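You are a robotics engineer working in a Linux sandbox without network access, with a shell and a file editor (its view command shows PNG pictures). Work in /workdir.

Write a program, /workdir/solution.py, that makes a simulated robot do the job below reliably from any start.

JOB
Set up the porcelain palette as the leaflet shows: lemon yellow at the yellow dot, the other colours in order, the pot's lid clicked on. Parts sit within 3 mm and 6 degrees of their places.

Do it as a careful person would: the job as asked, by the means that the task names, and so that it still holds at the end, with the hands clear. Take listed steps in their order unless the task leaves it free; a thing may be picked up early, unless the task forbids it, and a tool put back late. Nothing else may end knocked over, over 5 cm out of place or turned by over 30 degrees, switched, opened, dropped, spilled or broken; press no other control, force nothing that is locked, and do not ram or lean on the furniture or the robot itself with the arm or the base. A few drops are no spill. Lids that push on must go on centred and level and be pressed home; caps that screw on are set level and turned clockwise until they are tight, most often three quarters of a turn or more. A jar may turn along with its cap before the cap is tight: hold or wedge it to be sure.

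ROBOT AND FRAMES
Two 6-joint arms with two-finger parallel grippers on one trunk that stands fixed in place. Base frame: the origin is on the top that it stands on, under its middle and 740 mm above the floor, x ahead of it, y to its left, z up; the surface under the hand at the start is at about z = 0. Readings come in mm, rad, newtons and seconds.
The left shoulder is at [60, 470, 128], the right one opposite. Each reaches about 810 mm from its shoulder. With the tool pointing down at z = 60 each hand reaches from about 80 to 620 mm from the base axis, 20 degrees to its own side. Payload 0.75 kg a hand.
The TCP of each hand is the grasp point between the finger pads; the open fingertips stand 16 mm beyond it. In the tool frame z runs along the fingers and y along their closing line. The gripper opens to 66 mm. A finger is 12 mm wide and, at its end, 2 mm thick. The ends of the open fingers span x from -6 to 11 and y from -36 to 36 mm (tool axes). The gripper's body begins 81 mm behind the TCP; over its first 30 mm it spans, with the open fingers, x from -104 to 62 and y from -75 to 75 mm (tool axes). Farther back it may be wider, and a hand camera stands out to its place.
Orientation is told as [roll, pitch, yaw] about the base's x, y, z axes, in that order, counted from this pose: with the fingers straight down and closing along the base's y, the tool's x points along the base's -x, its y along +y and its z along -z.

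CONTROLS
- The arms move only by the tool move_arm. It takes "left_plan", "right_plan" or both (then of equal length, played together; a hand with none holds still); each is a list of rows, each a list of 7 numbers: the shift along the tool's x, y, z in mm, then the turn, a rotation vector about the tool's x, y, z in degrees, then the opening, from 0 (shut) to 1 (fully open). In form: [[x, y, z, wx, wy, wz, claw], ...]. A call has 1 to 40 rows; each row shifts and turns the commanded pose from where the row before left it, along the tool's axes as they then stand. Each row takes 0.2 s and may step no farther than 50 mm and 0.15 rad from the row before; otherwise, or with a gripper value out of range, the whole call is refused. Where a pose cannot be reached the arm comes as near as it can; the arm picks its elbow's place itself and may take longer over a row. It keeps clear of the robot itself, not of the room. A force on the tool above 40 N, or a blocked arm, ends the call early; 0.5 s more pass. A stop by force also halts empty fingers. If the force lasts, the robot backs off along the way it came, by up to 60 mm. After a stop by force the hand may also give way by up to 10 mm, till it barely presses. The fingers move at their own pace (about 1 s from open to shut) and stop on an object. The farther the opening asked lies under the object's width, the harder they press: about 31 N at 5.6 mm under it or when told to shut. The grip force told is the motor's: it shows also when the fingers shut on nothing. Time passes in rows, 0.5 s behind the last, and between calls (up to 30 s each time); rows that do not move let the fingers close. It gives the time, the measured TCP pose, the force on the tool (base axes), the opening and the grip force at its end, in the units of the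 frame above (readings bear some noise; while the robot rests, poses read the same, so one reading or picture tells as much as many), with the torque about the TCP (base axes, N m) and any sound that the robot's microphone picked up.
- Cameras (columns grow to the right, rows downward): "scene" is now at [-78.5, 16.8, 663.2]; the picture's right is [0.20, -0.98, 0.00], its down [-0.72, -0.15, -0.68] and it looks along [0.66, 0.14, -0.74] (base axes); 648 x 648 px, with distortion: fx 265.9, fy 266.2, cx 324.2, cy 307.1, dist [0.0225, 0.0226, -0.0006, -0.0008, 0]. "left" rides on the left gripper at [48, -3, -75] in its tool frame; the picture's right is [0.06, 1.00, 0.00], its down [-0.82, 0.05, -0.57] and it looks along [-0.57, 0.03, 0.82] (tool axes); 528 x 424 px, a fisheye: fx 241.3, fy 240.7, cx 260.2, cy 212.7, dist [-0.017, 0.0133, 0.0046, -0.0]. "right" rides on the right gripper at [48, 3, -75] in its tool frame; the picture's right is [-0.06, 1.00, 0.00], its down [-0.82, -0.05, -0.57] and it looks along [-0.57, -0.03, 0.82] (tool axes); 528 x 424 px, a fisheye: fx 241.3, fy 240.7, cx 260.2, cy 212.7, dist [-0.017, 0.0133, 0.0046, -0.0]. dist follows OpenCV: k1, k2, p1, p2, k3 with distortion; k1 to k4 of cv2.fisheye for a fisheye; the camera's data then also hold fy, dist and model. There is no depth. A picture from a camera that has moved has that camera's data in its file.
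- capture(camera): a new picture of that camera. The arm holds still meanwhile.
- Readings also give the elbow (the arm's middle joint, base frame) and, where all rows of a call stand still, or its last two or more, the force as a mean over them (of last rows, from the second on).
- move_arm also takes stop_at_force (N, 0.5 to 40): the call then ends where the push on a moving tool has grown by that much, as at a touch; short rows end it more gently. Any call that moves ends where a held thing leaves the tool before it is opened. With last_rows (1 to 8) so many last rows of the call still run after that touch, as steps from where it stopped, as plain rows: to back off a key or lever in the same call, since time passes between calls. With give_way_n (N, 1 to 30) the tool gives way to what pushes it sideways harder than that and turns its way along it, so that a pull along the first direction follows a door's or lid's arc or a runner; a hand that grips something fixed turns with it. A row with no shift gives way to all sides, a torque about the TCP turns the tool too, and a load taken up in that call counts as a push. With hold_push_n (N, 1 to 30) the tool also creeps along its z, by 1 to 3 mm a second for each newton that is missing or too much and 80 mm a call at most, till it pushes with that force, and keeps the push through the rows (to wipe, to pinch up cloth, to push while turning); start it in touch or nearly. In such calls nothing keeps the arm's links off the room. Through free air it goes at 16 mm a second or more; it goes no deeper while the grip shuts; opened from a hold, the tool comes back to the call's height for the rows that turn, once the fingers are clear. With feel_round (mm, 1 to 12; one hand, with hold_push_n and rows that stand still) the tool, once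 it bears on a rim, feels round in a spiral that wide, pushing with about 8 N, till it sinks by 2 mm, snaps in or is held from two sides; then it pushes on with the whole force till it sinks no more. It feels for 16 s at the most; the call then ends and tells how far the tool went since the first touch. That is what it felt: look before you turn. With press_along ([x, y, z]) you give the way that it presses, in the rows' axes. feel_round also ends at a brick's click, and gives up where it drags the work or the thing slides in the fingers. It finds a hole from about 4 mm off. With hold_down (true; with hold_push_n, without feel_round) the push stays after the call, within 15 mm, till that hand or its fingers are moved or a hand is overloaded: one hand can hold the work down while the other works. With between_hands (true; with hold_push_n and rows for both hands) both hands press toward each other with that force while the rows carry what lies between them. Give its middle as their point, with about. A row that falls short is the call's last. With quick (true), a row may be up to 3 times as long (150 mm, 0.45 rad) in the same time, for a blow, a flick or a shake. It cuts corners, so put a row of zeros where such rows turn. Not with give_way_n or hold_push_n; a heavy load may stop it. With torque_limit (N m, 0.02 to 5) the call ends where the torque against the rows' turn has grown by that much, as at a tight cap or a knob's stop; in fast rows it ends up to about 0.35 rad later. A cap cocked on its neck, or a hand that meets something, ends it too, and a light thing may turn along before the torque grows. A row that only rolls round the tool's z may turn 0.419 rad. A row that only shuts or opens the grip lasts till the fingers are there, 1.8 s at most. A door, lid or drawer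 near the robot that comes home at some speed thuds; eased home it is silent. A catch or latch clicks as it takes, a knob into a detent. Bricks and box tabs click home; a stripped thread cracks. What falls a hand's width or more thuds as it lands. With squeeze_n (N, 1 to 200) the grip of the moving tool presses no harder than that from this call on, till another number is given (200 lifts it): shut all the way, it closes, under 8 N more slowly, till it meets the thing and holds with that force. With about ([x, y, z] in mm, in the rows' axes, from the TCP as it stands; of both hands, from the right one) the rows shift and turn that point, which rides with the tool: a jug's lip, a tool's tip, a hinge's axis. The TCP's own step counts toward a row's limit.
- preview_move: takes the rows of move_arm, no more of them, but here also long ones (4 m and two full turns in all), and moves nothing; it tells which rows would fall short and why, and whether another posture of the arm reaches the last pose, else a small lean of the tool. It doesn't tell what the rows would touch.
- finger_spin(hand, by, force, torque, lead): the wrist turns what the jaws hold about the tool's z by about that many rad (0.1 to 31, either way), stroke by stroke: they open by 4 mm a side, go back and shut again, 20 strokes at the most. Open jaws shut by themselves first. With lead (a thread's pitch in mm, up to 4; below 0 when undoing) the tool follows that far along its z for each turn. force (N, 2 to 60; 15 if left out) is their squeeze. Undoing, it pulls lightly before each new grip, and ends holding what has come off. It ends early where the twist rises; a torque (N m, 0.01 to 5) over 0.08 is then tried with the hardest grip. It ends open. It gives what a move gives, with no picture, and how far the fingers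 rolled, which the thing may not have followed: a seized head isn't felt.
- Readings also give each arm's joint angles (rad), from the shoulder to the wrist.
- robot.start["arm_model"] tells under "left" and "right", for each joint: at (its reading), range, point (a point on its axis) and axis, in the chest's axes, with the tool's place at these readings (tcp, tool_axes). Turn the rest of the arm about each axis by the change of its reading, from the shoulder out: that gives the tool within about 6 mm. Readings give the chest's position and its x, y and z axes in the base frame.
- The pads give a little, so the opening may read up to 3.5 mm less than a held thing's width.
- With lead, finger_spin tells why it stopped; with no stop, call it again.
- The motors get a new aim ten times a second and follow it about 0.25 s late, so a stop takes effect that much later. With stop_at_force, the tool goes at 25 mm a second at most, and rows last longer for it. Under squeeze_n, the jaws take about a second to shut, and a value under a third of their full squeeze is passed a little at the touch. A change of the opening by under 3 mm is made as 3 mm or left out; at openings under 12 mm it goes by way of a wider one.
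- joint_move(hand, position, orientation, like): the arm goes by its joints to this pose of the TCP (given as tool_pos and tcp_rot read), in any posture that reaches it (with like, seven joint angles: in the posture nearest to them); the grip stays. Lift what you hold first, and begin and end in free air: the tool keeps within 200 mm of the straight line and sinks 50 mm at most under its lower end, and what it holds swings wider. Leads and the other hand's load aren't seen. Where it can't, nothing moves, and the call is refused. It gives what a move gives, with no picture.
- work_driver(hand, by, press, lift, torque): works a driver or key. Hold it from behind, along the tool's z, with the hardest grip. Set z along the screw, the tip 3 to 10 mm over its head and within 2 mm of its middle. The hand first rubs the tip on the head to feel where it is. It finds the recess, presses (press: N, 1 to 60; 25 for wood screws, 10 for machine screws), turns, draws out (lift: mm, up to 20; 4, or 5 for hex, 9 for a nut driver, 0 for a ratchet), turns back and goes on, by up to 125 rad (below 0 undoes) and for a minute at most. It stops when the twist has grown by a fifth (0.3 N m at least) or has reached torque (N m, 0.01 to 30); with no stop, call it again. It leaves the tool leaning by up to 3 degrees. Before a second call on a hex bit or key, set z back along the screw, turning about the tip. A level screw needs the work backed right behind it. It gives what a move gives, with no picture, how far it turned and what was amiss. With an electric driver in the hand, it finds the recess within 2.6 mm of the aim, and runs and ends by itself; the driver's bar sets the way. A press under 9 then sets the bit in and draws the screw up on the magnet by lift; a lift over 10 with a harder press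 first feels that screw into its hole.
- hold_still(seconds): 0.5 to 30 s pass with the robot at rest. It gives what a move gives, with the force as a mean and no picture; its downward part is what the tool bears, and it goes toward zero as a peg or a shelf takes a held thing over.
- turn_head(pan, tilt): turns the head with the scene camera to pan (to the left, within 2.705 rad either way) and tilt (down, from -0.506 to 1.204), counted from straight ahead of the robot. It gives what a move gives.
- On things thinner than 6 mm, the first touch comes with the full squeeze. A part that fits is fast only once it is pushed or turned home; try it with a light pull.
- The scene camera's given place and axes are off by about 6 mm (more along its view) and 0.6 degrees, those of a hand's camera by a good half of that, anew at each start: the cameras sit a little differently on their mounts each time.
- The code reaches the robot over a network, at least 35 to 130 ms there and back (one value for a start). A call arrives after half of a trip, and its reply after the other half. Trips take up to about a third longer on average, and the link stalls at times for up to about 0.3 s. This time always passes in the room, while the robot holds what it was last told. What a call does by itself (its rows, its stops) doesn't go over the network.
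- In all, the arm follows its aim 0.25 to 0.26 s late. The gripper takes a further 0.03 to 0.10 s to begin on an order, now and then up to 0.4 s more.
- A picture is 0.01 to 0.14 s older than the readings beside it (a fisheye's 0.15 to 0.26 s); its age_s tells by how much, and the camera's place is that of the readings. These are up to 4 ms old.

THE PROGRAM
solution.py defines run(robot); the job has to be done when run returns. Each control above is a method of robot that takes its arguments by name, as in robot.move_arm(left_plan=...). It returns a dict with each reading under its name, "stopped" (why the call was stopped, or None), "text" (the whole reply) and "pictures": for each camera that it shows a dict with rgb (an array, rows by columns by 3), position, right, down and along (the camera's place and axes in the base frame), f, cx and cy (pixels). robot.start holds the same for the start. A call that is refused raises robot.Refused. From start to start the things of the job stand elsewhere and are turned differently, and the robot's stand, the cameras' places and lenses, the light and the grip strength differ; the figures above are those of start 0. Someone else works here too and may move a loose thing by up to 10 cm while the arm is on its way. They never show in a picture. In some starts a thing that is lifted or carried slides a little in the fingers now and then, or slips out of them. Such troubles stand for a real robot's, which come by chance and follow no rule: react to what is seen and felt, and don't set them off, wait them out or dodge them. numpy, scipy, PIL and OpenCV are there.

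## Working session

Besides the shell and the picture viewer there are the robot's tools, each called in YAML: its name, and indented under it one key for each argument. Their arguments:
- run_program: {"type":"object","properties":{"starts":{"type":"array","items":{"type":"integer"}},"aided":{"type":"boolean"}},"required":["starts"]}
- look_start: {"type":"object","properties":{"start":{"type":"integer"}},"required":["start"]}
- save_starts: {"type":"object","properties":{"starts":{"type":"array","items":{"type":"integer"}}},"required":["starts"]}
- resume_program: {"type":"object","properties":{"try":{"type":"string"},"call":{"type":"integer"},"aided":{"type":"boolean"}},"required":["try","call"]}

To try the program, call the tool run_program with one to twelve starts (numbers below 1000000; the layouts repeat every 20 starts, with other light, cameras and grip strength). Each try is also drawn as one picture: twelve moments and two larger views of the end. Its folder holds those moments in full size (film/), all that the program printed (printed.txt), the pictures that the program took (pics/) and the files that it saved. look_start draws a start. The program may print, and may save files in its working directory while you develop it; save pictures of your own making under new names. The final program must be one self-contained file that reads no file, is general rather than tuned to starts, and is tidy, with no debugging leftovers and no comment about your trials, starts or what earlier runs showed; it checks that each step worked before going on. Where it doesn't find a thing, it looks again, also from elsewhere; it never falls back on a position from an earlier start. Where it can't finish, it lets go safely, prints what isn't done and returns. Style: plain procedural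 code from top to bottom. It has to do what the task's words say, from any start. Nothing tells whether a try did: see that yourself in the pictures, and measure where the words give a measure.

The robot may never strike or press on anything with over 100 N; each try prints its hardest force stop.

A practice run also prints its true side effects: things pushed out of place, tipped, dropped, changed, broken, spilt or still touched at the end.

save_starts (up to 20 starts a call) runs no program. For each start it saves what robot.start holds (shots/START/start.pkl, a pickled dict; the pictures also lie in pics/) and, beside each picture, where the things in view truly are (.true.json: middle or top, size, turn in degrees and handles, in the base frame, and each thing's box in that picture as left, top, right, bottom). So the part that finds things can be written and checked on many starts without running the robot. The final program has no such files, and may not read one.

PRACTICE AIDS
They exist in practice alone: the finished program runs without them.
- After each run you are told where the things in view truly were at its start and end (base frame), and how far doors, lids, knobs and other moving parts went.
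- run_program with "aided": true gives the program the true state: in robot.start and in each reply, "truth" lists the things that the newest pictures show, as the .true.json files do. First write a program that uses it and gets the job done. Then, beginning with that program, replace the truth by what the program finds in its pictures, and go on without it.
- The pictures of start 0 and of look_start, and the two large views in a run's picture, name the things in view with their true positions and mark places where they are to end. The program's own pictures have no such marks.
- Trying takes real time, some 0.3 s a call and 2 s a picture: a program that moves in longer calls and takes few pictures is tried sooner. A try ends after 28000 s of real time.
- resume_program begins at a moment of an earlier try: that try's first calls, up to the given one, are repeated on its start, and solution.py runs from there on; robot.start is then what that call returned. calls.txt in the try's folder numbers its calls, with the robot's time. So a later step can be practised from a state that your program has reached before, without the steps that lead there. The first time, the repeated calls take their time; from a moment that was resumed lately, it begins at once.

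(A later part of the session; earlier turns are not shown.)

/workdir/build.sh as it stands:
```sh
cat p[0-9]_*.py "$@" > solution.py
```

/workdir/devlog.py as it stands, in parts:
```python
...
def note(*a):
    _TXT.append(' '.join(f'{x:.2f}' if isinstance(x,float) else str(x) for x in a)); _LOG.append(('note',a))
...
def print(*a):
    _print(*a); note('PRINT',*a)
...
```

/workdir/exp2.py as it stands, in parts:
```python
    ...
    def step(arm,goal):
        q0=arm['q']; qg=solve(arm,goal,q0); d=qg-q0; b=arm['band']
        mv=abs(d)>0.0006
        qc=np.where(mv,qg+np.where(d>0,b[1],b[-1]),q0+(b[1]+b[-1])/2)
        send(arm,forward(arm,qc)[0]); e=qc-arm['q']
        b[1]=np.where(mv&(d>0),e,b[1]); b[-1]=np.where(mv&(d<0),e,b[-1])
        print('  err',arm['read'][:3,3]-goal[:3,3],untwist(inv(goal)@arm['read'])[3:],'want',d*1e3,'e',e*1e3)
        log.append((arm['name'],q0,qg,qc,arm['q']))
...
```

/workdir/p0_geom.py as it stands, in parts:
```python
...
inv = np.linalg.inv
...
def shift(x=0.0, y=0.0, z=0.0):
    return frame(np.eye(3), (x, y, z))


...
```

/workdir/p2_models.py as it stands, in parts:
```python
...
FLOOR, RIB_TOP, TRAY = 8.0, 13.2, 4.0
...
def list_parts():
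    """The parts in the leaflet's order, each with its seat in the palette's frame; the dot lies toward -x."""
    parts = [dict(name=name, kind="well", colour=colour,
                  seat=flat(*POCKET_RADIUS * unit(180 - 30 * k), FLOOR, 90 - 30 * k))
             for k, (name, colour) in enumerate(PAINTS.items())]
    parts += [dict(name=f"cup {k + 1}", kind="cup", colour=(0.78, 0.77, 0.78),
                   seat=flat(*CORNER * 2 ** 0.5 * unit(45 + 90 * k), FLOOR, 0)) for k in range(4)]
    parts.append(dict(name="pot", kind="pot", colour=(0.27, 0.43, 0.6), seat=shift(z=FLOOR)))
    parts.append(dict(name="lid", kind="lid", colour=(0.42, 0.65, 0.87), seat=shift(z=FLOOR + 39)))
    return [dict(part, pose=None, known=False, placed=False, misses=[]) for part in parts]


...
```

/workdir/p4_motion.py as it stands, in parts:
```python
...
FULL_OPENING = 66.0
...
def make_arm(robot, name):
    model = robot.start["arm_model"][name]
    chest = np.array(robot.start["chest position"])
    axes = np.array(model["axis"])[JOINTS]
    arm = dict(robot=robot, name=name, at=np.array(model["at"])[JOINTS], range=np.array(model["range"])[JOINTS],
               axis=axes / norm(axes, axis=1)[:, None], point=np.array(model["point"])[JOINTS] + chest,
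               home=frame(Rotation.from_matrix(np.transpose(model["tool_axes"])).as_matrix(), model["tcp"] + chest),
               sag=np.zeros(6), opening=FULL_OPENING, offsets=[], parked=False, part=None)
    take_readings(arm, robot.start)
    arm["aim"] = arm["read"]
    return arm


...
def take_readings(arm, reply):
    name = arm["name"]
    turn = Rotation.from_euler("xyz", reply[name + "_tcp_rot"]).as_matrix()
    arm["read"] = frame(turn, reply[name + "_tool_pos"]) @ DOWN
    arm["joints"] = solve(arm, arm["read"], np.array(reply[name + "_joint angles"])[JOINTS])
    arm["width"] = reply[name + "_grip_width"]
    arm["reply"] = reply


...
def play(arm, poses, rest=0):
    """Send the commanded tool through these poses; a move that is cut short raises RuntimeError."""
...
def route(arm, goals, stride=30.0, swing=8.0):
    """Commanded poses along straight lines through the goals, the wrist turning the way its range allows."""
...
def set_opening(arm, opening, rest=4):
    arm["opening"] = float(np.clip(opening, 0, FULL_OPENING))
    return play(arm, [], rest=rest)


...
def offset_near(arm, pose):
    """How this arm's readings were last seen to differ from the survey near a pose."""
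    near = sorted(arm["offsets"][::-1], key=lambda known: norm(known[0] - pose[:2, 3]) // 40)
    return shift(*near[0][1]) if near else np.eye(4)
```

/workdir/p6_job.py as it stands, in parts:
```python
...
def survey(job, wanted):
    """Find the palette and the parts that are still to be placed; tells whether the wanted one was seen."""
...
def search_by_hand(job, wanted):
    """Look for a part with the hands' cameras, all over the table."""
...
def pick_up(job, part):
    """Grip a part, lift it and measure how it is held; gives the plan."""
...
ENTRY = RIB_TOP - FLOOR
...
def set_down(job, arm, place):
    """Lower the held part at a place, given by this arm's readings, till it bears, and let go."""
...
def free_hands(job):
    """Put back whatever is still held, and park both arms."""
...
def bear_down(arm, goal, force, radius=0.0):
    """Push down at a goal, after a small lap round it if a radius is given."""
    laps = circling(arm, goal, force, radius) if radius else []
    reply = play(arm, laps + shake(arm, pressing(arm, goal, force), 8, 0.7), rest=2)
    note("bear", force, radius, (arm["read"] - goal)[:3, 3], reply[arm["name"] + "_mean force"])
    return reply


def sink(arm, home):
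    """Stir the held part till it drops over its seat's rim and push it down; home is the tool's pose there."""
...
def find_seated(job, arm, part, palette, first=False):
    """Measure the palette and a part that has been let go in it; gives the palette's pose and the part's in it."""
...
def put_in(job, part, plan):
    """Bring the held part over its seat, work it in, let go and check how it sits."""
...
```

```bash
cd /workdir && cat p6_job.py
```

```text
# ---------------------------------------------------------------- looking round

WORKSPACE = (680, -680, 60, 520)


def placed_parts(job):
    return [part for part in job["parts"] if part["placed"]]


def taken_seats(job):
    return [job["palette"] @ part["seat"] for part in placed_parts(job)]


def share_out_cups(job):
    """The cups are all alike: give each free corner the nearest."""
    cups = [part for part in job["parts"] if part["kind"] == "cup" and not part["placed"] and part["pose"] is not None]
    poses = [cup["pose"] for cup in cups]
    gaps = [[norm((job["palette"] @ cup["seat"] - pose)[:2, 3]) ** 2 for pose in poses] for cup in cups]
    for row, column in zip(*linear_sum_assignment(np.reshape(gaps, (len(cups), len(cups))))):
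        cups[row]["pose"] = poses[column]


def survey(job, wanted):
    """Find the palette and the parts that are still to be placed; tells whether the wanted one was seen."""
    robot, loose = job["robot"], [part for part in job["parts"] if not part["placed"]]
    for head in (None, (0.5, 0.9), (-0.5, 0.9), (0.0, 0.95)):
        if head:
            robot.turn_head(pan=head[0], tilt=head[1])
            robot.hold_still(seconds=0.5)
        view = make_view(robot.capture(camera="scene")["pictures"]["scene"])
        palette = find_palette(view, placed_parts(job))
        if palette is None:
            continue
        job["palette"] = palette
        expected = {part["name"]: part["pose"] for part in loose if part["pose"] is not None}
        found = find_parts(view, loose, WORKSPACE, TRAY, expected, taken_seats(job) + wanted["misses"][-2:])
        for part in loose:
            part["pose"] = found.get(part["name"], part["pose"])
        share_out_cups(job)
        job["leaflet"] = max(job["leaflet"], palette[0, 3] + HALF_PLATE * abs(palette[0, :2]).sum() + 5)
        note("survey", palette[:2, 3], yaw_of(palette), MERIT["pal"], len(found), len(loose), round(MERIT.get(wanted["name"], 0), 2))
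        if wanted["name"] in found:
            return True
    if job["palette"] is None:
        raise RuntimeError("the palette is not found")
    return False


def search_by_hand(job, wanted):
    """Look for a part with the hands' cameras, all over the table."""
    loose = [part for part in job["parts"] if not part["placed"]]
    for arm in job["arms"]:
        side = np.sign(arm["point"][1][1])
        for x, y in ((380, 450), (380, 250), (380, 50), (220, 50), (220, 200)):
            play(arm, way_to(arm, shift(x, side * y, 170) @ DOWN, 170), rest=2)
            area = (side * y + 180, side * y - 180, x - 160, x + 140)
            view = hand_view(arm)
            for floor in FLOORS:
                found = find_parts(view, loose, area, floor, {}, taken_seats(job) + wanted["misses"][-2:])
                if wanted["name"] in found:
                    wanted["pose"] = found[wanted["name"]]
                    return park(arm)
        park(arm)
    wanted["misses"] = []
    raise RuntimeError("not found")


# ---------------------------------------------------------------- picking up

FLOORS = (TRAY, RIB_TOP + 2, FLOOR + HEIGHT["well"])


def sight(view, part, near, poses, taken):
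    """Tell a part from its neighbours in a close picture, whatever it stands on; gives its pose and theirs."""
    kind, (x, y, z) = part["kind"], poses[part["name"]][:3, 3]
    for floor in [z] + [floor for floor in FLOORS if abs(floor - z) > 7]:
        found = find_parts(view, near, (y + 150, y - 150, x - 150, x + 150), floor, poses, taken)
        note("found", floor, {name: round(float(MERIT[name]), 2) for name in found})
        if part["name"] in found:
            guess = found[part["name"]]
            if kind != "well":
                guess = flat(*guess[:3, 3], yaw_of(poses[part["name"]]))
            trials = scatter(6, (-4, 0, 4) if kind == "well" else (0,), (-5, 0, 5))
            seen, hits, share = locate_part(view, kind, guess, trials, [5, 5, 8, 4, 4, 6])
            note("first", seen[:3, 3], seen[:3, 3] - (x, y, z), seen[:2, 2] * 57, yaw_of(seen), hits, share)
            if share > 0.5 and hits > 20:
                return seen, {name: shift(z=seen[2, 3] - floor) @ pose for name, pose in found.items()}
    part["misses"].append(part["pose"])
    raise RuntimeError("not where it was seen")


def approach(job, part):
    """Hover over a part until the best grip on it lies straight below; gives the plan, its pose and its neighbours."""
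    plans = list_plans(job, part)
    plan = choose_plan(job, plans, part["pose"], other_parts(job, part), 10)
    arm = plan["arm"]
    loose = [other for other in job["parts"] if not other["placed"] and other["pose"] is not None]
    offset = offset_near(arm, part["pose"])
    poses = {other["name"]: offset @ other["pose"] for other in loose}
    taken = [(other["kind"], offset @ job["palette"] @ other["seat"]) for other in placed_parts(job)]
    for _ in range(4):
        pose = poses[part["name"]]
        hover = shift(z=65) @ pose @ plan["grip"]["pose"]
        play(arm, way_to(arm, hover, clear_height(arm["read"], hover, other_parts(job, part)) + 20), rest=2)
        near = [other for other in loose if norm(poses[other["name"]][:2, 3] - pose[:2, 3]) < 190]
        seen, found = sight(hand_view(arm), part, near, poses, [seat for _, seat in taken])
        moved = norm(seen[:2, 3] - pose[:2, 3]) > 25
        if not moved and not arm["offsets"]:
            poses = {name: shift(*(seen - pose)[:3, 3]) @ known for name, known in poses.items()}
        if norm(seen[:3, 3] - part["pose"][:3, 3]) < 35 and abs(seen[2, 3] - part["pose"][2, 3]) < 8:
            arm["offsets"].append((part["pose"][:2, 3], (seen - part["pose"])[:3, 3]))
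        poses.update(found)
        poses[part["name"]] = seen
        part["pose"] = upright(inv(offset_near(arm, seen)) @ seen)
        others = taken + [(other["kind"], poses[other["name"]]) for other in loose if other is not part]
        before, plan = plan, choose_plan(job, [plan for plan in plans if plan["arm"] is arm], seen, others, 5)
        if plan["grip"] is before["grip"] and not moved:
            return plan, seen, others
    raise RuntimeError("no steady view")


def pick_up(job, part):
    """Grip a part, lift it and measure how it is held; gives the plan."""
    plan, pose, others = approach(job, part)
    arm, grip, kind = plan["arm"], plan["grip"], part["kind"]
    room = finger_room(pose @ grip["pose"], grip["width"], others)
    arm["opening"] = min(FULL_OPENING, grip["width"] + (room + 8 * (not grip["seats"]) if room < 20 else 30))
    goal = shift(z=HEIGHT[kind] - TIP_HEIGHT[kind] + 14) @ pose @ grip["pose"]
    settle(arm, goal, 2.0, 3, route(arm, [goal], 20))
    pose, hits, share = locate_part(hand_view(arm), kind, pose, scatter(3), [3, 3, 3, 3, 3, 3])
    note("second", pose[:3, 3], pose[:2, 2] * 57, yaw_of(pose), hits, share, room)
    if share < 0.5 or hits < 20:
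        raise RuntimeError("not clearly seen")
    goal = pose @ grip["pose"]
    if norm(settle(arm, goal, 1.5, 3, route(arm, [shift(z=2) @ goal], 10), 0.8)) > 5:
        raise RuntimeError("the fingers do not get round it")
    set_opening(arm, 0, rest=6)
    note("gripped", arm["width"], arm["reply"][arm["name"] + "_grip_force"])
    if not -5 < arm["width"] - grip["width"] < 3:
        raise RuntimeError("missed")
    gap = (inv(arm["read"]) @ pose - inv(grip["pose"]))[:3, 3]
    arm.update(part=part, grip=grip["pose"], held=shift(gap[0], 0, gap[2]) @ inv(grip["pose"]), source=pose)
    play(arm, route(arm, [shift(z=25) @ goal], 10), rest=2)
    track(arm, hand_view(arm), 0.0)
    return plan


def track(arm, view, margin):
    """Check in a picture how the part is held; a new pose counts where it fits better by the margin."""
    kind, held = arm["part"]["kind"], arm["held"]
    if arm["width"] < 25:
        raise RuntimeError("slipped out")
    slides = [inv(held) @ twist([x, 0, 10 + z, 0, turn, 0]) @ shift(z=-10) @ held
              for x in np.arange(-9, 9.1, 1.5) for z in range(-4, 11, 2) for turn in range(-16, 17, 4)]
    fits = [locate_part(view, kind, arm["read"] @ held, trials, [spread] * 6)
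            for trials, spread in (([], 0.02), ([], 2), (slides, 2))]
    seen, hits, share = max(zip(fits, (margin, 1.0, 0.85)), key=lambda pair: pair[0][1] * pair[1])[0]
    change = untwist(inv(arm["read"] @ held) @ fits[1][0])
    note("held", change, [fit[1] for fit in fits], share, arm["width"], *(["SLID", untwist(inv(arm["read"] @ held) @ seen)] if margin and seen is not fits[0][0] else []))
    if share < 0.3:
        raise RuntimeError("not clearly seen in the hand")
    slid = untwist(arm["grip"] @ inv(arm["read"]) @ seen)
    if norm(slid[:3]) > 14 or norm(slid[3:]) > 12:
        raise RuntimeError("has slid too far in the fingers")
    if seen is not fits[0][0]:
        arm["held"] = inv(arm["read"]) @ seen


# ---------------------------------------------------------------- putting down

ENTRY = RIB_TOP - FLOOR


def let_go(arm):
    """Take the load off the hand, open it and raise it."""
    if arm["width"] > 25:
        play(arm, shake(arm, arm["joints"], 4, 0.5))
        set_opening(arm, FULL_OPENING, rest=5)
    arm["part"], here = None, arm["read"]
    play(arm, route(arm, [shift(z=3) @ here, shift(z=30) @ here], 8), rest=2)
    arm["opening"] = FULL_OPENING


def set_down(job, arm, place):
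    """Lower the held part at a place, given by this arm's readings, till it bears, and let go."""
    part, goal, arm["part"] = arm["part"], place @ inv(arm["held"]), None
    height = clear_height(arm["read"], goal, other_parts(job, part)) + goal[2, 3] - place[2, 3]
    settle(arm, shift(z=22) @ goal, 3.0, 2, way_to(arm, shift(z=22) @ goal, height))
    play(arm, route(arm, [shift(z=10) @ goal], 6))
    for depth in range(-1, 30, 4):
        play(arm, shake(arm, posture(arm, shift(z=-depth) @ goal), 8, 0.7), rest=2)
        if depth > 3 and arm["read"][2, 3] - goal[2, 3] + depth > 4:
            break
    part["pose"], part["known"] = upright(inv(offset_near(arm, place)) @ arm["read"] @ arm["held"]), True
    let_go(arm)


def free_hands(job):
    """Put back whatever is still held, and park both arms."""
    for arm in job["arms"]:
        if not arm["parked"]:
            play(arm, [], rest=3)
            if arm["part"] and arm["width"] > 25:
                set_down(job, arm, arm["source"])
            elif arm["opening"] < FULL_OPENING:
                let_go(arm)
            park(arm)


def hide(view, kind, pose, margin):
    """The view's free pixels without those of a part."""
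    corners = np.vstack([outline(kind, 0), outline(kind, HEIGHT[kind])])
    hull = cv2.convexHull(np.rint(project(view, carry(inv(view["pose"]) @ pose, corners))).astype(np.int32))
    cover = np.zeros(view["free"].shape, np.uint8)
    cv2.fillPoly(cover, [hull], 1)
    cv2.polylines(cover, [hull], True, 1, 2 * margin + 1)
    return view["free"] & (cover == 0)


def measure_palette(job, view, palette, kind, pose, first=False):
    """The palette's pose in a hand's picture in which a part hides some of it."""
    trials, spread = scatter(3), [2, 2, 2, 1, 1, 1]
    if first:
        trials, spread = scatter(24, (-4, 0, 4)), [5, 5, 5, 3, 3, 3]
    found, hits, share = locate_palette(view, placed_parts(job), palette, trials, spread, hide(view, kind, pose, 6))
    note("palette", untwist(inv(palette) @ found), hits, share)
    if share < 0.45 or hits < 30:
        raise RuntimeError("the palette is not clearly seen")
    return found


def look_down(job, arm, palette, first=False):
    """Measure the held part and the palette in one picture; gives the palette's pose."""
    view = hand_view(arm)
    track(arm, view, 1.4)
    return measure_palette(job, view, palette, arm["part"]["kind"], arm["read"] @ arm["held"], first)


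def line_up(job, arm, palette, place, within):
    """Bring the held part to a place in the palette's frame, by sight; gives the palette's pose."""
    for _ in range(3):
        goal = palette @ place @ inv(arm["held"])
        settle(arm, goal, within, 4, route(arm, [goal], 10), 0.8)
        palette = look_down(job, arm, palette)
        miss = untwist(inv(palette @ place) @ arm["read"] @ arm["held"])
        note("off", miss)
        if norm(miss[:2]) < within + 0.3 and norm(miss[3:]) < 2:
            break
    return palette


def bear_down(arm, goal, force, radius=0.0):
    """Push down at a goal, after a small lap round it if a radius is given."""
    laps = circling(arm, goal, force, radius) if radius else []
    reply = play(arm, laps + shake(arm, pressing(arm, goal, force), 8, 0.7), rest=2)
    note("bear", force, radius, (arm["read"] - goal)[:3, 3], reply[arm["name"] + "_mean force"])
    return reply


def sink(arm, home):
    """Stir the held part till it drops over its seat's rim and push it down; home is the tool's pose there."""
    def height():
        return (arm["read"] - home)[2, 3]

    for radius in (0, 1.5, 2.5, 3.5):
        bear_down(arm, shift(z=min(height(), ENTRY) - 1) @ home, 4, radius)
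        note("height", height())
        if height() < ENTRY - 2:
            break
    for _ in range(3):
        before = height()
        bear_down(arm, frame(home[:3, :3], arm["read"][:3, 3] - (0, 0, np.clip(before, 0, 1.5))), 7)
        note("height", height())
        if before - height() < 0.7:
            break


def find_seated(job, arm, part, palette, first=False):
    """Measure the palette and a part that has been let go in it; gives the palette's pose and the part's in it."""
    view, kind = hand_view(arm), part["kind"]
    palette = measure_palette(job, view, palette, kind, palette @ part["seat"], first)
    seen, hits, share = locate_part(view, kind, palette @ part["seat"], scatter(4.5, heights=(0, 4, 8)), [2] * 6)
    note("RESULT", part["name"], untwist(inv(palette @ part["seat"]) @ seen), hits, share)
    if share < 0.45:
        raise RuntimeError("not clearly seen in its place")
    return palette, inv(palette) @ seen


def put_in(job, part, plan):
    """Bring the held part over its seat, work it in, let go and check how it sits."""
    arm, kind = plan["arm"], part["kind"]
    seat = inv(job["palette"]) @ plan["goal"]
    palette = offset_near(arm, plan["goal"]) @ job["palette"]
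    goal = shift(z=45) @ palette @ seat @ inv(arm["held"])
    height = clear_height(arm["read"], goal, other_parts(job, part)) + goal[2, 3] - seat[2, 3] - 45
    settle(arm, goal, 5.0, 2, way_to(arm, goal, height))
    palette = look_down(job, arm, palette, True)
    arm["offsets"].append((plan["goal"][:2, 3], (palette @ seat - plan["goal"])[:3, 3]))
    palette = line_up(job, arm, palette, shift(z=26) @ seat, 1.8)
    for nudge in ((0, 0), (0, 0), (1, 0), (-1, 0), (0, 1), (0, -1)):
        place = seat @ shift(*nudge)
        palette = line_up(job, arm, palette, shift(z=ENTRY + 4) @ place, 0.7)
        sink(arm, palette @ place @ inv(arm["held"]))
        palette = look_down(job, arm, palette)
        off = untwist(inv(palette @ seat) @ arm["read"] @ arm["held"])
        note("seated?", off)
        if off[2] < 2.3:
            break
        play(arm, route(arm, [shift(z=ENTRY + 4 - off[2]) @ arm["read"]], 3))
    else:
        raise RuntimeError("does not go in")
    let_go(arm)
    pose = find_seated(job, arm, part, palette)[1]
    part["pose"], part["known"] = upright(job["palette"] @ pose), True
    off = untwist(inv(part["seat"]) @ pose)
    if norm(off[:2]) > 2.5 or off[2] > 2.2 or norm(off[3:]) > 4:
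        raise RuntimeError("does not sit in its place")
    part["placed"] = True


def press_lid(job, lid):
    """Push the lid that lies on the pot down with two fingertips, harder and harder, till it clicks."""
    tips = [flat(0, 0, HEIGHT["lid"], yaw) @ DOWN @ twist([0, 0, 0, 0, lean, 0]) @ shift(-3, 0, -16.3)
            for lean in (0, -10) for yaw in range(-90, 91, 30)]
    seat = job["palette"] @ lid["seat"]
    arm, tip = min(((arm, tip) for arm in job["arms"] for tip in tips),
                   key=lambda pair: strain(job, pair[0], seat @ pair[1]) + tilt_of(pair[1] @ DOWN) / 5)
    palette = offset_near(arm, seat) @ job["palette"]
    hover = shift(z=35) @ palette @ lid["seat"] @ tip
    settle(arm, hover, 5.0, 2, way_to(arm, hover, hover[2, 3]))
    palette, pose = find_seated(job, arm, lid, palette, True)
    goal = palette @ shift(*pose[:3, 3]) @ tip
    arm["opening"] = 24.0
    settle(arm, shift(z=6) @ goal, 1.0, 4, route(arm, [shift(z=6) @ goal], 8), 0.8)
    for force in (5, 11, 17, 22, 27, 31):
        clicked = "click" in bear_down(arm, goal, force)["text"]
        if clicked:
            break
    play(arm, route(arm, [shift(z=35) @ goal], 8))
    set_opening(arm, FULL_OPENING)
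    find_seated(job, arm, lid, palette)
    return clicked


# ---------------------------------------------------------------- the job

def fit_part(job, part):
    """Take a part to its seat, by way of the table if it needs another grip; tells whether it got there."""
    for _ in range(8):
        try:
            free_hands(job)
            if not part["known"] and not survey(job, part):
                search_by_hand(job, part)
            part["known"] = False
            plan = pick_up(job, part)
            if plan["final"]:
                put_in(job, part, plan)
                return True
            set_down(job, plan["arm"], offset_near(plan["arm"], plan["goal"]) @ plan["goal"])
        except (RuntimeError, job["robot"].Refused) as trouble:
            print(f"{part['name']}: {trouble}")
    return False


def run(robot):
    job = dict(robot=robot, arms=[make_arm(robot, name) for name in ("right", "left")],
               parts=list_parts(), palette=None, leaflet=0.0)
    for arm in job["arms"]:
        calibrate_mount(arm)
    for part in job["parts"]:
        note("=====", part["name"])
        if not fit_part(job, part):
            break
    free_hands(job)
    missing = [part["name"] for part in job["parts"] if not part["placed"]]
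    print("Not done: " + ", ".join(missing) if missing else "The palette is set up.")
```

View /workdir/start0/pics/000_scene.png

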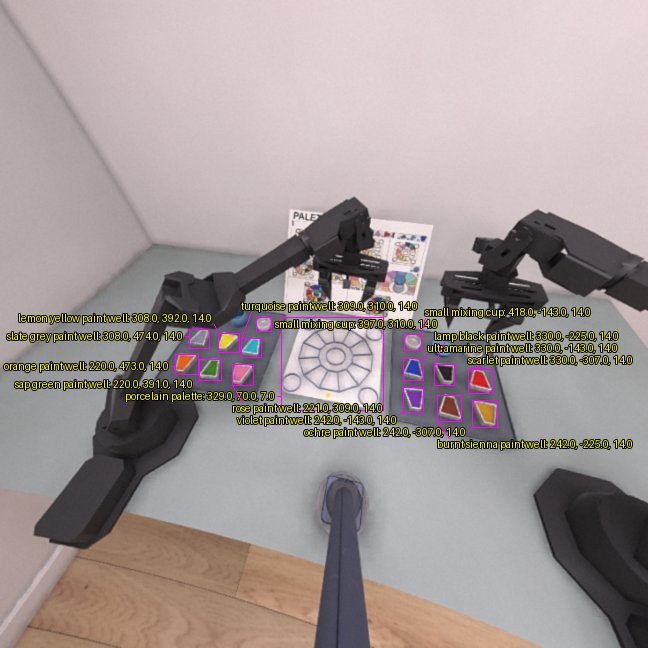

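```bash
cd /workdir && ls runs runs/022_start3 && cat runs/022_start3/notes.txt | grep -v settle | tail -80
```

```text
runs:
002_start1
003_start2
004_start0
005_start5
006_start5
007_start5
008_start0
009_start0
010_start0
012_start0
013_start0
014_start0
015_start3
016_start3
017_start3
018_start3
019_start3
020_start3
021_start3
022_start3

runs/022_start3:
calls.txt
film
film.png
log.pkl
notes.txt
pics
printed.txt
solution.py
held [-0.  -0.2  0.4 -0.1  0.5 -0. ] [49, 64, 64] 1.00 48.90
#view 6 call 24
held [ 0.1 -0.  -0.4 -0.1 -0.  -0. ] [56, 56, 57] 0.88 48.90
palette [-11.3  -3.9   3.9  -0.9   1.2  -1.2] 398 0.99
#view 7 call 26
held [ 0.1  0.1 -0.4  0.2 -0.   0. ] [54, 53, 54] 0.84 48.90
palette [ 0.4  0.2 -0.2 -0.  -0.1  0.1] 405 0.97
off [-1.4 -0.8 -1.7  0.1  0.2 -0.2]
#view 8 call 29
held [ 0.2 -0.1 -0.5 -0.  -0.1 -0. ] [54, 53, 55] 0.84 48.90
palette [ 0.5  0.1  0.2  0.  -0.  -0. ] 355 0.96
off [-0.1  0.1 -0.9 -0.   0.1  0.4]
bear 4 0 [-0.2  0.3 -1.9] [-3.5, 4.42, -1.31]
height 2.26
bear 7 0.00 [-0.2  0.1 -2.7] [5.33, -7.6, 5.22]
height -1.94
bear 7 0.00 [ 0.3  0.1 -0.2] [0.06, -0.34, 6.48]
height -2.14
#view 9 call 33
held [ 1.1  0.1 -0.9  0.1 -0.6 -0. ] [35, 47, 50] 0.55 48.90
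palette [ 0.3  0.2 -0.2 -0.   0.   0.1] 329 0.96
seated? [-0.3  0.3 -2.   0.  -0.1 -0. ]
#view 10 call 37
palette [-0.7 -0.4  0.  -0.   0.  -0.2] 477 0.96
RESULT pot [ 1.5 -0.1 -2.8 -0.3 -1.4 -0. ] 56 0.72
===== lid
#view 11 call 44
survey [333.6  78.4] 4.68 (np.float32(0.86315256), 850, 0.963718820861678, array([0.6, 0.1, 0.1, 0.1], dtype=float32)) 17 17 1.12
plan right 2.51 True [  0. -28.   0.]
#view 12 call 48
found 4.00 {'lid': 1.01, 'cup 4': 1.1, 'cup 3': 0.82}
first [ 416.  -218.9    4.5] [ 2.  11.1  0.5] [-1.5 -1.4] 0.00 50 0.96
plan right 2.37 True [  0. -20.   0.]
#view 13 call 52
found 4.53 {'lid': 1.03, 'cup 4': 1.14, 'cup 3': 0.84}
first [ 416.7 -219.3    4.3] [ 0.7 -0.5 -0.2] [-1.9 -1.5] 0.00 50 0.96
plan right 2.33 True [  0. -20.   0.]
#view 14 call 57
second [ 416.3 -220.     4.5] [-2.  -1.6] 0.00 49 0.94 25.83
gripped 54.90 33.00
#view 15 call 62
held [-0.5  0.1  0.5 -0.2  0.3  0. ] [35, 38, 38] 0.95 54.90
#view 16 call 64
held [ 0.3  0.1 -0.4  0.6 -0.1 -0. ] [35, 35, 35] 0.88 54.90
palette [ 3.  -0.8  4.9  1.5  0.2 -0.5] 427 0.89
#view 17 call 68
held [ 0.   0.2 -0.3  0.5  0.3 -0. ] [34, 36, 36] 0.85 54.90
palette [-0.   0.  -0.1  0.1 -0.  -0. ] 413 0.86
off [-0.7  0.1  0.4 -0.1 -0.  -0.1]
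#view 18 call 72
held [-0.4 -0.1 -0.1  0.5  0.2 -0. ] [24, 25, 25] 0.60 54.90
palette [-0.1 -0.7  0.1 -0.  -0.  -0.1] 409 0.86
off [ 0.3  0.7  0.4  0.1 -0.1  0.1]
bear 4 0 [0.6 0.9 0.4] [3.78, 7.39, 4.17]
height 4.57
bear 4 1.50 [-0.5 -1.1 -6.8] [6.54, 13.43, 1.89]
height -3.23
bear 7 0.00 [-0.7 -0.4 -0.4] [-0.66, -0.2, 3.88]
height -3.63
#view 19 call 76
held [ 0.2  0.1  0.2  0.  -0.5 -0. ] [29, 34, 34] 0.72 54.90
palette [-0.4  0.   0.1  0.1  0.   0.1] 420 0.86
seated? [-1.7  0.1 -3.7  0.  -0.   0.1]
#view 20 call 80
palette [ 0.7  0.1  0.1 -0.1 -0.1 -0.1] 476 0.85
RESULT lid [-0.2 -0.3 -3.4  1.1  0.1  0. ] 38 0.73
#view 21 call 85
palette [-0.8 -0.3 -0.3 -1.   1.6 -1.4] 529 0.92
RESULT lid [ 0.1  0.1 -3.2  0.1  0.3 -0. ] 44 0.85
bear 5 0.00 [ 0.8  0.2 -0. ] [1.07, -1.35, 2.86]
TEXT 89 move_arm None ['heard: snap']
bear 11 0.00 [ 0.5 -0.1 -1.3] [1.29, -1.87, 8.46]
bear 17 0.00 [ 0.3 -0.1 -1.3] [-1.01, 0.06, 12.28]
bear 22 0.00 [ 0.1 -0.3 -1.5] [5.71, -8.11, 23.42]
bear 27 0.00 [ 0.   0.  -1.9] [5.51, -8.22, 26.67]
bear 31 0.00 [-0.1  0.1 -1.9] [4.26, -6.78, 28.46]
#view 22 call 96
palette [ 0.2  0.2  0.2 -0.1 -0.1  0.1] 520 0.92
RESULT lid [-0.6  0.3 -4.4  0.4  0.4 -0. ] 44 0.85
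PRINT False
```

```bash
cd /workdir && python - <<'E'
import re
def sub(f,a,b,n=1):
    s=open(f).read(); assert s.count(a)>=1,(f,a); open(f,'w').write(s.replace(a,b) if n==0 else s.replace(a,b,n))
sub('p2_models.py','seat=shift(z=FLOOR + 39)','seat=shift(z=FLOOR + 35.7)')
sub('p4_motion.py','offsets=[], parked=False, part=None)','offsets=[], parked=False, part=None, snapped=False)')
sub('p4_motion.py','''    arm["reply"] = reply
''','''    arm["snapped"] = arm["snapped"] or "heard: snap" in reply["text"]
    arm["reply"] = reply
''')
sub('p6_job.py','ENTRY = RIB_TOP - FLOOR\n','ENTRY = dict(well=5.2, cup=5.2, pot=5.2, lid=8.0)\n')
sub('p6_job.py','''def sink(arm, home):
    """Stir the held part till it drops over its seat's rim and push it down; home is the tool's pose there."""
    def height():
        return (arm["read"] - home)[2, 3]

    for radius in (0, 1.5, 2.5, 3.5):
        bear_down(arm, shift(z=min(height(), ENTRY) - 1) @ home, 4, radius)
        note("height", height())
        if height() < ENTRY - 2:
''','''def sink(arm, home, rim):
    """Stir the held part till it drops over its seat's rim and push it down; home is the tool's pose there."""
    def height():
        return (arm["read"] - home)[2, 3]

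    for radius in (0, 1.5, 2.5, 3.5):
        bear_down(arm, shift(z=min(height(), rim) - 1) @ home, 4, radius)
        note("height", height())
        if height() < rim - 2:
''')
sub('p6_job.py','''    arm, kind = plan["arm"], part["kind"]
    seat = inv''','''    arm, rim = plan["arm"], ENTRY[part["kind"]]
    seat = inv''')
sub('p6_job.py','shift(z=ENTRY + 4) @ place','shift(z=rim + 4) @ place')
sub('p6_job.py','sink(arm, palette @ place @ inv(arm["held"]))','sink(arm, palette @ place @ inv(arm["held"]), rim)')
sub('p6_job.py','shift(z=ENTRY + 4 - off[2])','shift(z=rim + 4 - off[2])')
sub('p6_job.py','''    for force in (5, 11, 17, 22, 27, 31):
        clicked = "click" in bear_down(arm, goal, force)["text"]
        if clicked:
            break
    play(arm, route(arm, [shift(z=35) @ goal], 8))
    set_opening(arm, FULL_OPENING)
    find_seated(job, arm, lid, palette)
    return clicked
''','''    for force in (5, 11, 17, 22, 27, 31, 34):
        bear_down(arm, goal, force)
        if arm["snapped"]:
            break
    play(arm, route(arm, [shift(z=35) @ goal], 8))
    set_opening(arm, FULL_OPENING)
    find_seated(job, arm, lid, palette)
''')
sub('p6_job.py','''def run(robot):''','''def lid_clicked(job):
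    return any(arm["snapped"] for arm in job["arms"])


def attempt(job, name, step, *arguments):
    """Run a step and tell whether it went through."""
    try:
        step(job, *arguments)
        return True
    except (RuntimeError, job["robot"].Refused) as trouble:
        print(f"{name}: {trouble}")
        return False


def run(robot):''')
s=open('p6_job.py').read()
i=s.index('def fit_part'); j=s.index('def lid_clicked')
s=s[:i]+'''def move_part(job, part):
    """Take a part to its seat or, if it needs another grip, to the table."""
    free_hands(job)
    if not part["known"] and not survey(job, part):
        search_by_hand(job, part)
    part["known"] = False
    plan = pick_up(job, part)
    if plan["final"]:
        put_in(job, part, plan)
    else:
        set_down(job, plan["arm"], offset_near(plan["arm"], plan["goal"]) @ plan["goal"])


'''+s[j:]
i=s.index('    for part in job["parts"]:\n        note("====="')
s=s[:i]+'''    for part in job["parts"]:
        note("=====", part["name"])
        for _ in range(8):
            if not part["placed"]:
                attempt(job, part["name"], move_part, part)
        if not part["placed"]:
            break
    lid = job["parts"][-1]
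    for _ in range(3):
        if lid["placed"] and not lid_clicked(job):
            attempt(job, "lid", press_lid, lid)
    any(attempt(job, "hands", free_hands) for _ in range(3))
    missing = [part["name"] for part in job["parts"] if not part["placed"]] + ["the lid's click"] * (not lid_clicked(job))
    print("Not done: " + ", ".join(missing) if missing else "The palette is set up.")
'''
s=s.replace('''till it clicks."""
    tips''','''till it clicks."""
    free_hands(job)
    tips''')
open('p6_job.py','w').write(s)
E
sh build.sh devlog.py && python -c "import solution"
```

```text
(no output)
```

run_program:
  starts: [0,3]

```text
start 0: the program ran to its end; ended at 1528 s after 834 calls; force stops 0; side effects: none; picture: runs/023_start0/film.png
truly, at the start (base frame, mm): porcelain palette middle [329.0, 70.0, 7.0], turned -90.0 degrees; lemon yellow paint well middle [308.0, 392.0, 14.0], turned -95.0 degrees; ochre paint well middle [242.0, -307.0, 14.0], turned -90.0 degrees; orange paint well middle [220.0, 473.0, 14.0], turned -85.0 degrees; scarlet paint well middle [330.0, -307.0, 14.0], turned 85.0 degrees; rose paint well middle [221.0, 309.0, 14.0], turned -90.0 degrees; violet paint well middle [242.0, -143.0, 14.0], turned -85.0 degrees; ultramarine paint well middle [330.0, -143.0, 14.0], turned 85.0 degrees; turquoise paint well middle [309.0, 310.0, 14.0], turned 90.0 degrees; sap green paint well middle [220.0, 391.0, 14.0], turned 95.0 degrees; burnt sienna paint well middle [242.0, -225.0, 14.0], turned 85.0 degrees; slate grey paint well middle [308.0, 474.0, 14.0], turned 90.0 degrees; lamp black paint well middle [330.0, -225.0, 14.0], turned -85.0 degrees; small mixing cup middle [396.0, 474.0, 14.0], turned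 -90.0 degrees; small mixing cup middle [397.0, 310.0, 14.0], turned -90.0 degrees; small mixing cup middle [418.0, -143.0, 14.0], turned -90.0 degrees
truly, at the end (base frame, mm): porcelain palette middle [328.0, 70.0, 7.0], turned -90.0 degrees; lemon yellow paint well middle [253.0, 71.0, 18.0], turned 90.0 degrees; ochre paint well middle [263.0, 108.0, 18.0], turned 60.0 degrees; orange paint well middle [290.0, 135.0, 18.0], turned 30.0 degrees; scarlet paint well middle [328.0, 145.0, 18.0], turned 0.0 degrees; rose paint well middle [366.0, 136.0, 18.0], turned -30.0 degrees; violet paint well middle [394.0, 108.0, 18.0], turned -60.0 degrees; ultramarine paint well middle [403.0, 70.0, 18.0], turned -89.0 degrees; turquoise paint well middle [394.0, 32.0, 18.0], turned -120.0 degrees; sap green paint well middle [366.0, 5.0, 18.0], turned -151.0 degrees; burnt sienna paint well middle [328.0, -5.0, 18.0], turned -180.0 degrees; slate grey paint well middle [291.0, 5.0, 18.0], turned 150.0 degrees; lamp black paint well middle [264.0, 33.0, 18.0], turned 120.0 degrees; small mixing cup middle [430.0, 172.0, 18.0], turned 2.0 degrees; small mixing cup middle [227.0, 171.0, 18.0], turned -88.0 degrees; small mixing cup middle [227.0, -31.0, 18.0], turned -87.0 degrees
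The palette is set up.

start 3: the program ran to its end; ended at 518 s after 701 calls; force stops 0; side effects: none; picture: runs/023_start3/film.png
truly, at the start (base frame, mm): porcelain palette middle [342.0, 82.0, 7.0], turned -85.0 degrees; lemon yellow paint well middle [318.0, 390.0, 14.0], turned -97.0 degrees; ochre paint well middle [242.0, -307.0, 14.0], turned -90.0 degrees; orange paint well middle [233.0, 475.0, 14.0], turned -87.0 degrees; scarlet paint well middle [330.0, -307.0, 14.0], turned 85.0 degrees; rose paint well middle [228.0, 311.0, 14.0], turned -92.0 degrees; violet paint well middle [242.0, -143.0, 14.0], turned -85.0 degrees; ultramarine paint well middle [330.0, -143.0, 14.0], turned 85.0 degrees; turquoise paint well middle [316.0, 308.0, 14.0], turned 88.0 degrees; sap green paint well middle [230.0, 393.0, 14.0], turned 93.0 degrees; burnt sienna paint well middle [242.0, -225.0, 14.0], turned 85.0 degrees; slate grey paint well middle [321.0, 472.0, 14.0], turned 88.0 degrees; lamp black paint well middle [330.0, -225.0, 14.0], turned -85.0 degrees; small mixing cup middle [409.0, 470.0, 14.0], turned -92.0 degrees; small mixing cup middle [404.0, 306.0, 14.0], turned -92.0 degrees; small mixing cup middle [418.0, -143.0, 14.0], turned -90.0 degrees
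truly, at the end (base frame, mm): porcelain palette middle [342.0, 82.0, 7.0], turned -85.0 degrees; lemon yellow paint well middle [267.0, 76.0, 18.0], turned 95.0 degrees; ochre paint well middle [274.0, 114.0, 18.0], turned 65.0 degrees; orange paint well middle [233.0, 475.0, 14.0], turned -87.0 degrees; scarlet paint well middle [330.0, -307.0, 14.0], turned 85.0 degrees; rose paint well middle [228.0, 311.0, 14.0], turned -92.0 degrees; violet paint well middle [242.0, -143.0, 14.0], turned -85.0 degrees; ultramarine paint well middle [330.0, -143.0, 14.0], turned 85.0 degrees; turquoise paint well middle [316.0, 308.0, 14.0], turned 88.0 degrees; sap green paint well middle [230.0, 393.0, 14.0], turned 93.0 degrees; burnt sienna paint well middle [242.0, -225.0, 14.0], turned 85.0 degrees; slate grey paint well middle [321.0, 472.0, 14.0], turned 88.0 degrees; lamp black paint well middle [330.0, -225.0, 14.0], turned -85.0 degrees; small mixing cup middle [409.0, 470.0, 14.0], turned -92.0 degrees; small mixing cup middle [404.0, 306.0, 14.0], turned -92.0 degrees; small mixing cup middle [418.0, -143.0, 14.0], turned -90.0 degrees
lemon yellow: stopped in row 4 (left hand): the held thing left the tool; the commanded pose is now the measured one
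lemon yellow: stopped in row 6 (left hand): the held thing left the tool; the commanded pose is now the measured one
lemon yellow: not clearly seen
orange: out of reach
orange: no steady view
orange: no steady view
orange: no steady view
orange: no steady view
orange: no steady view
orange: no steady view
orange: no steady view
Not done: orange, scarlet, rose, violet, ultramarine, turquoise, sap green, burnt sienna, slate grey, lamp black, cup 1, cup 2, cup 3, cup 4, pot, lid, the lid's click
```

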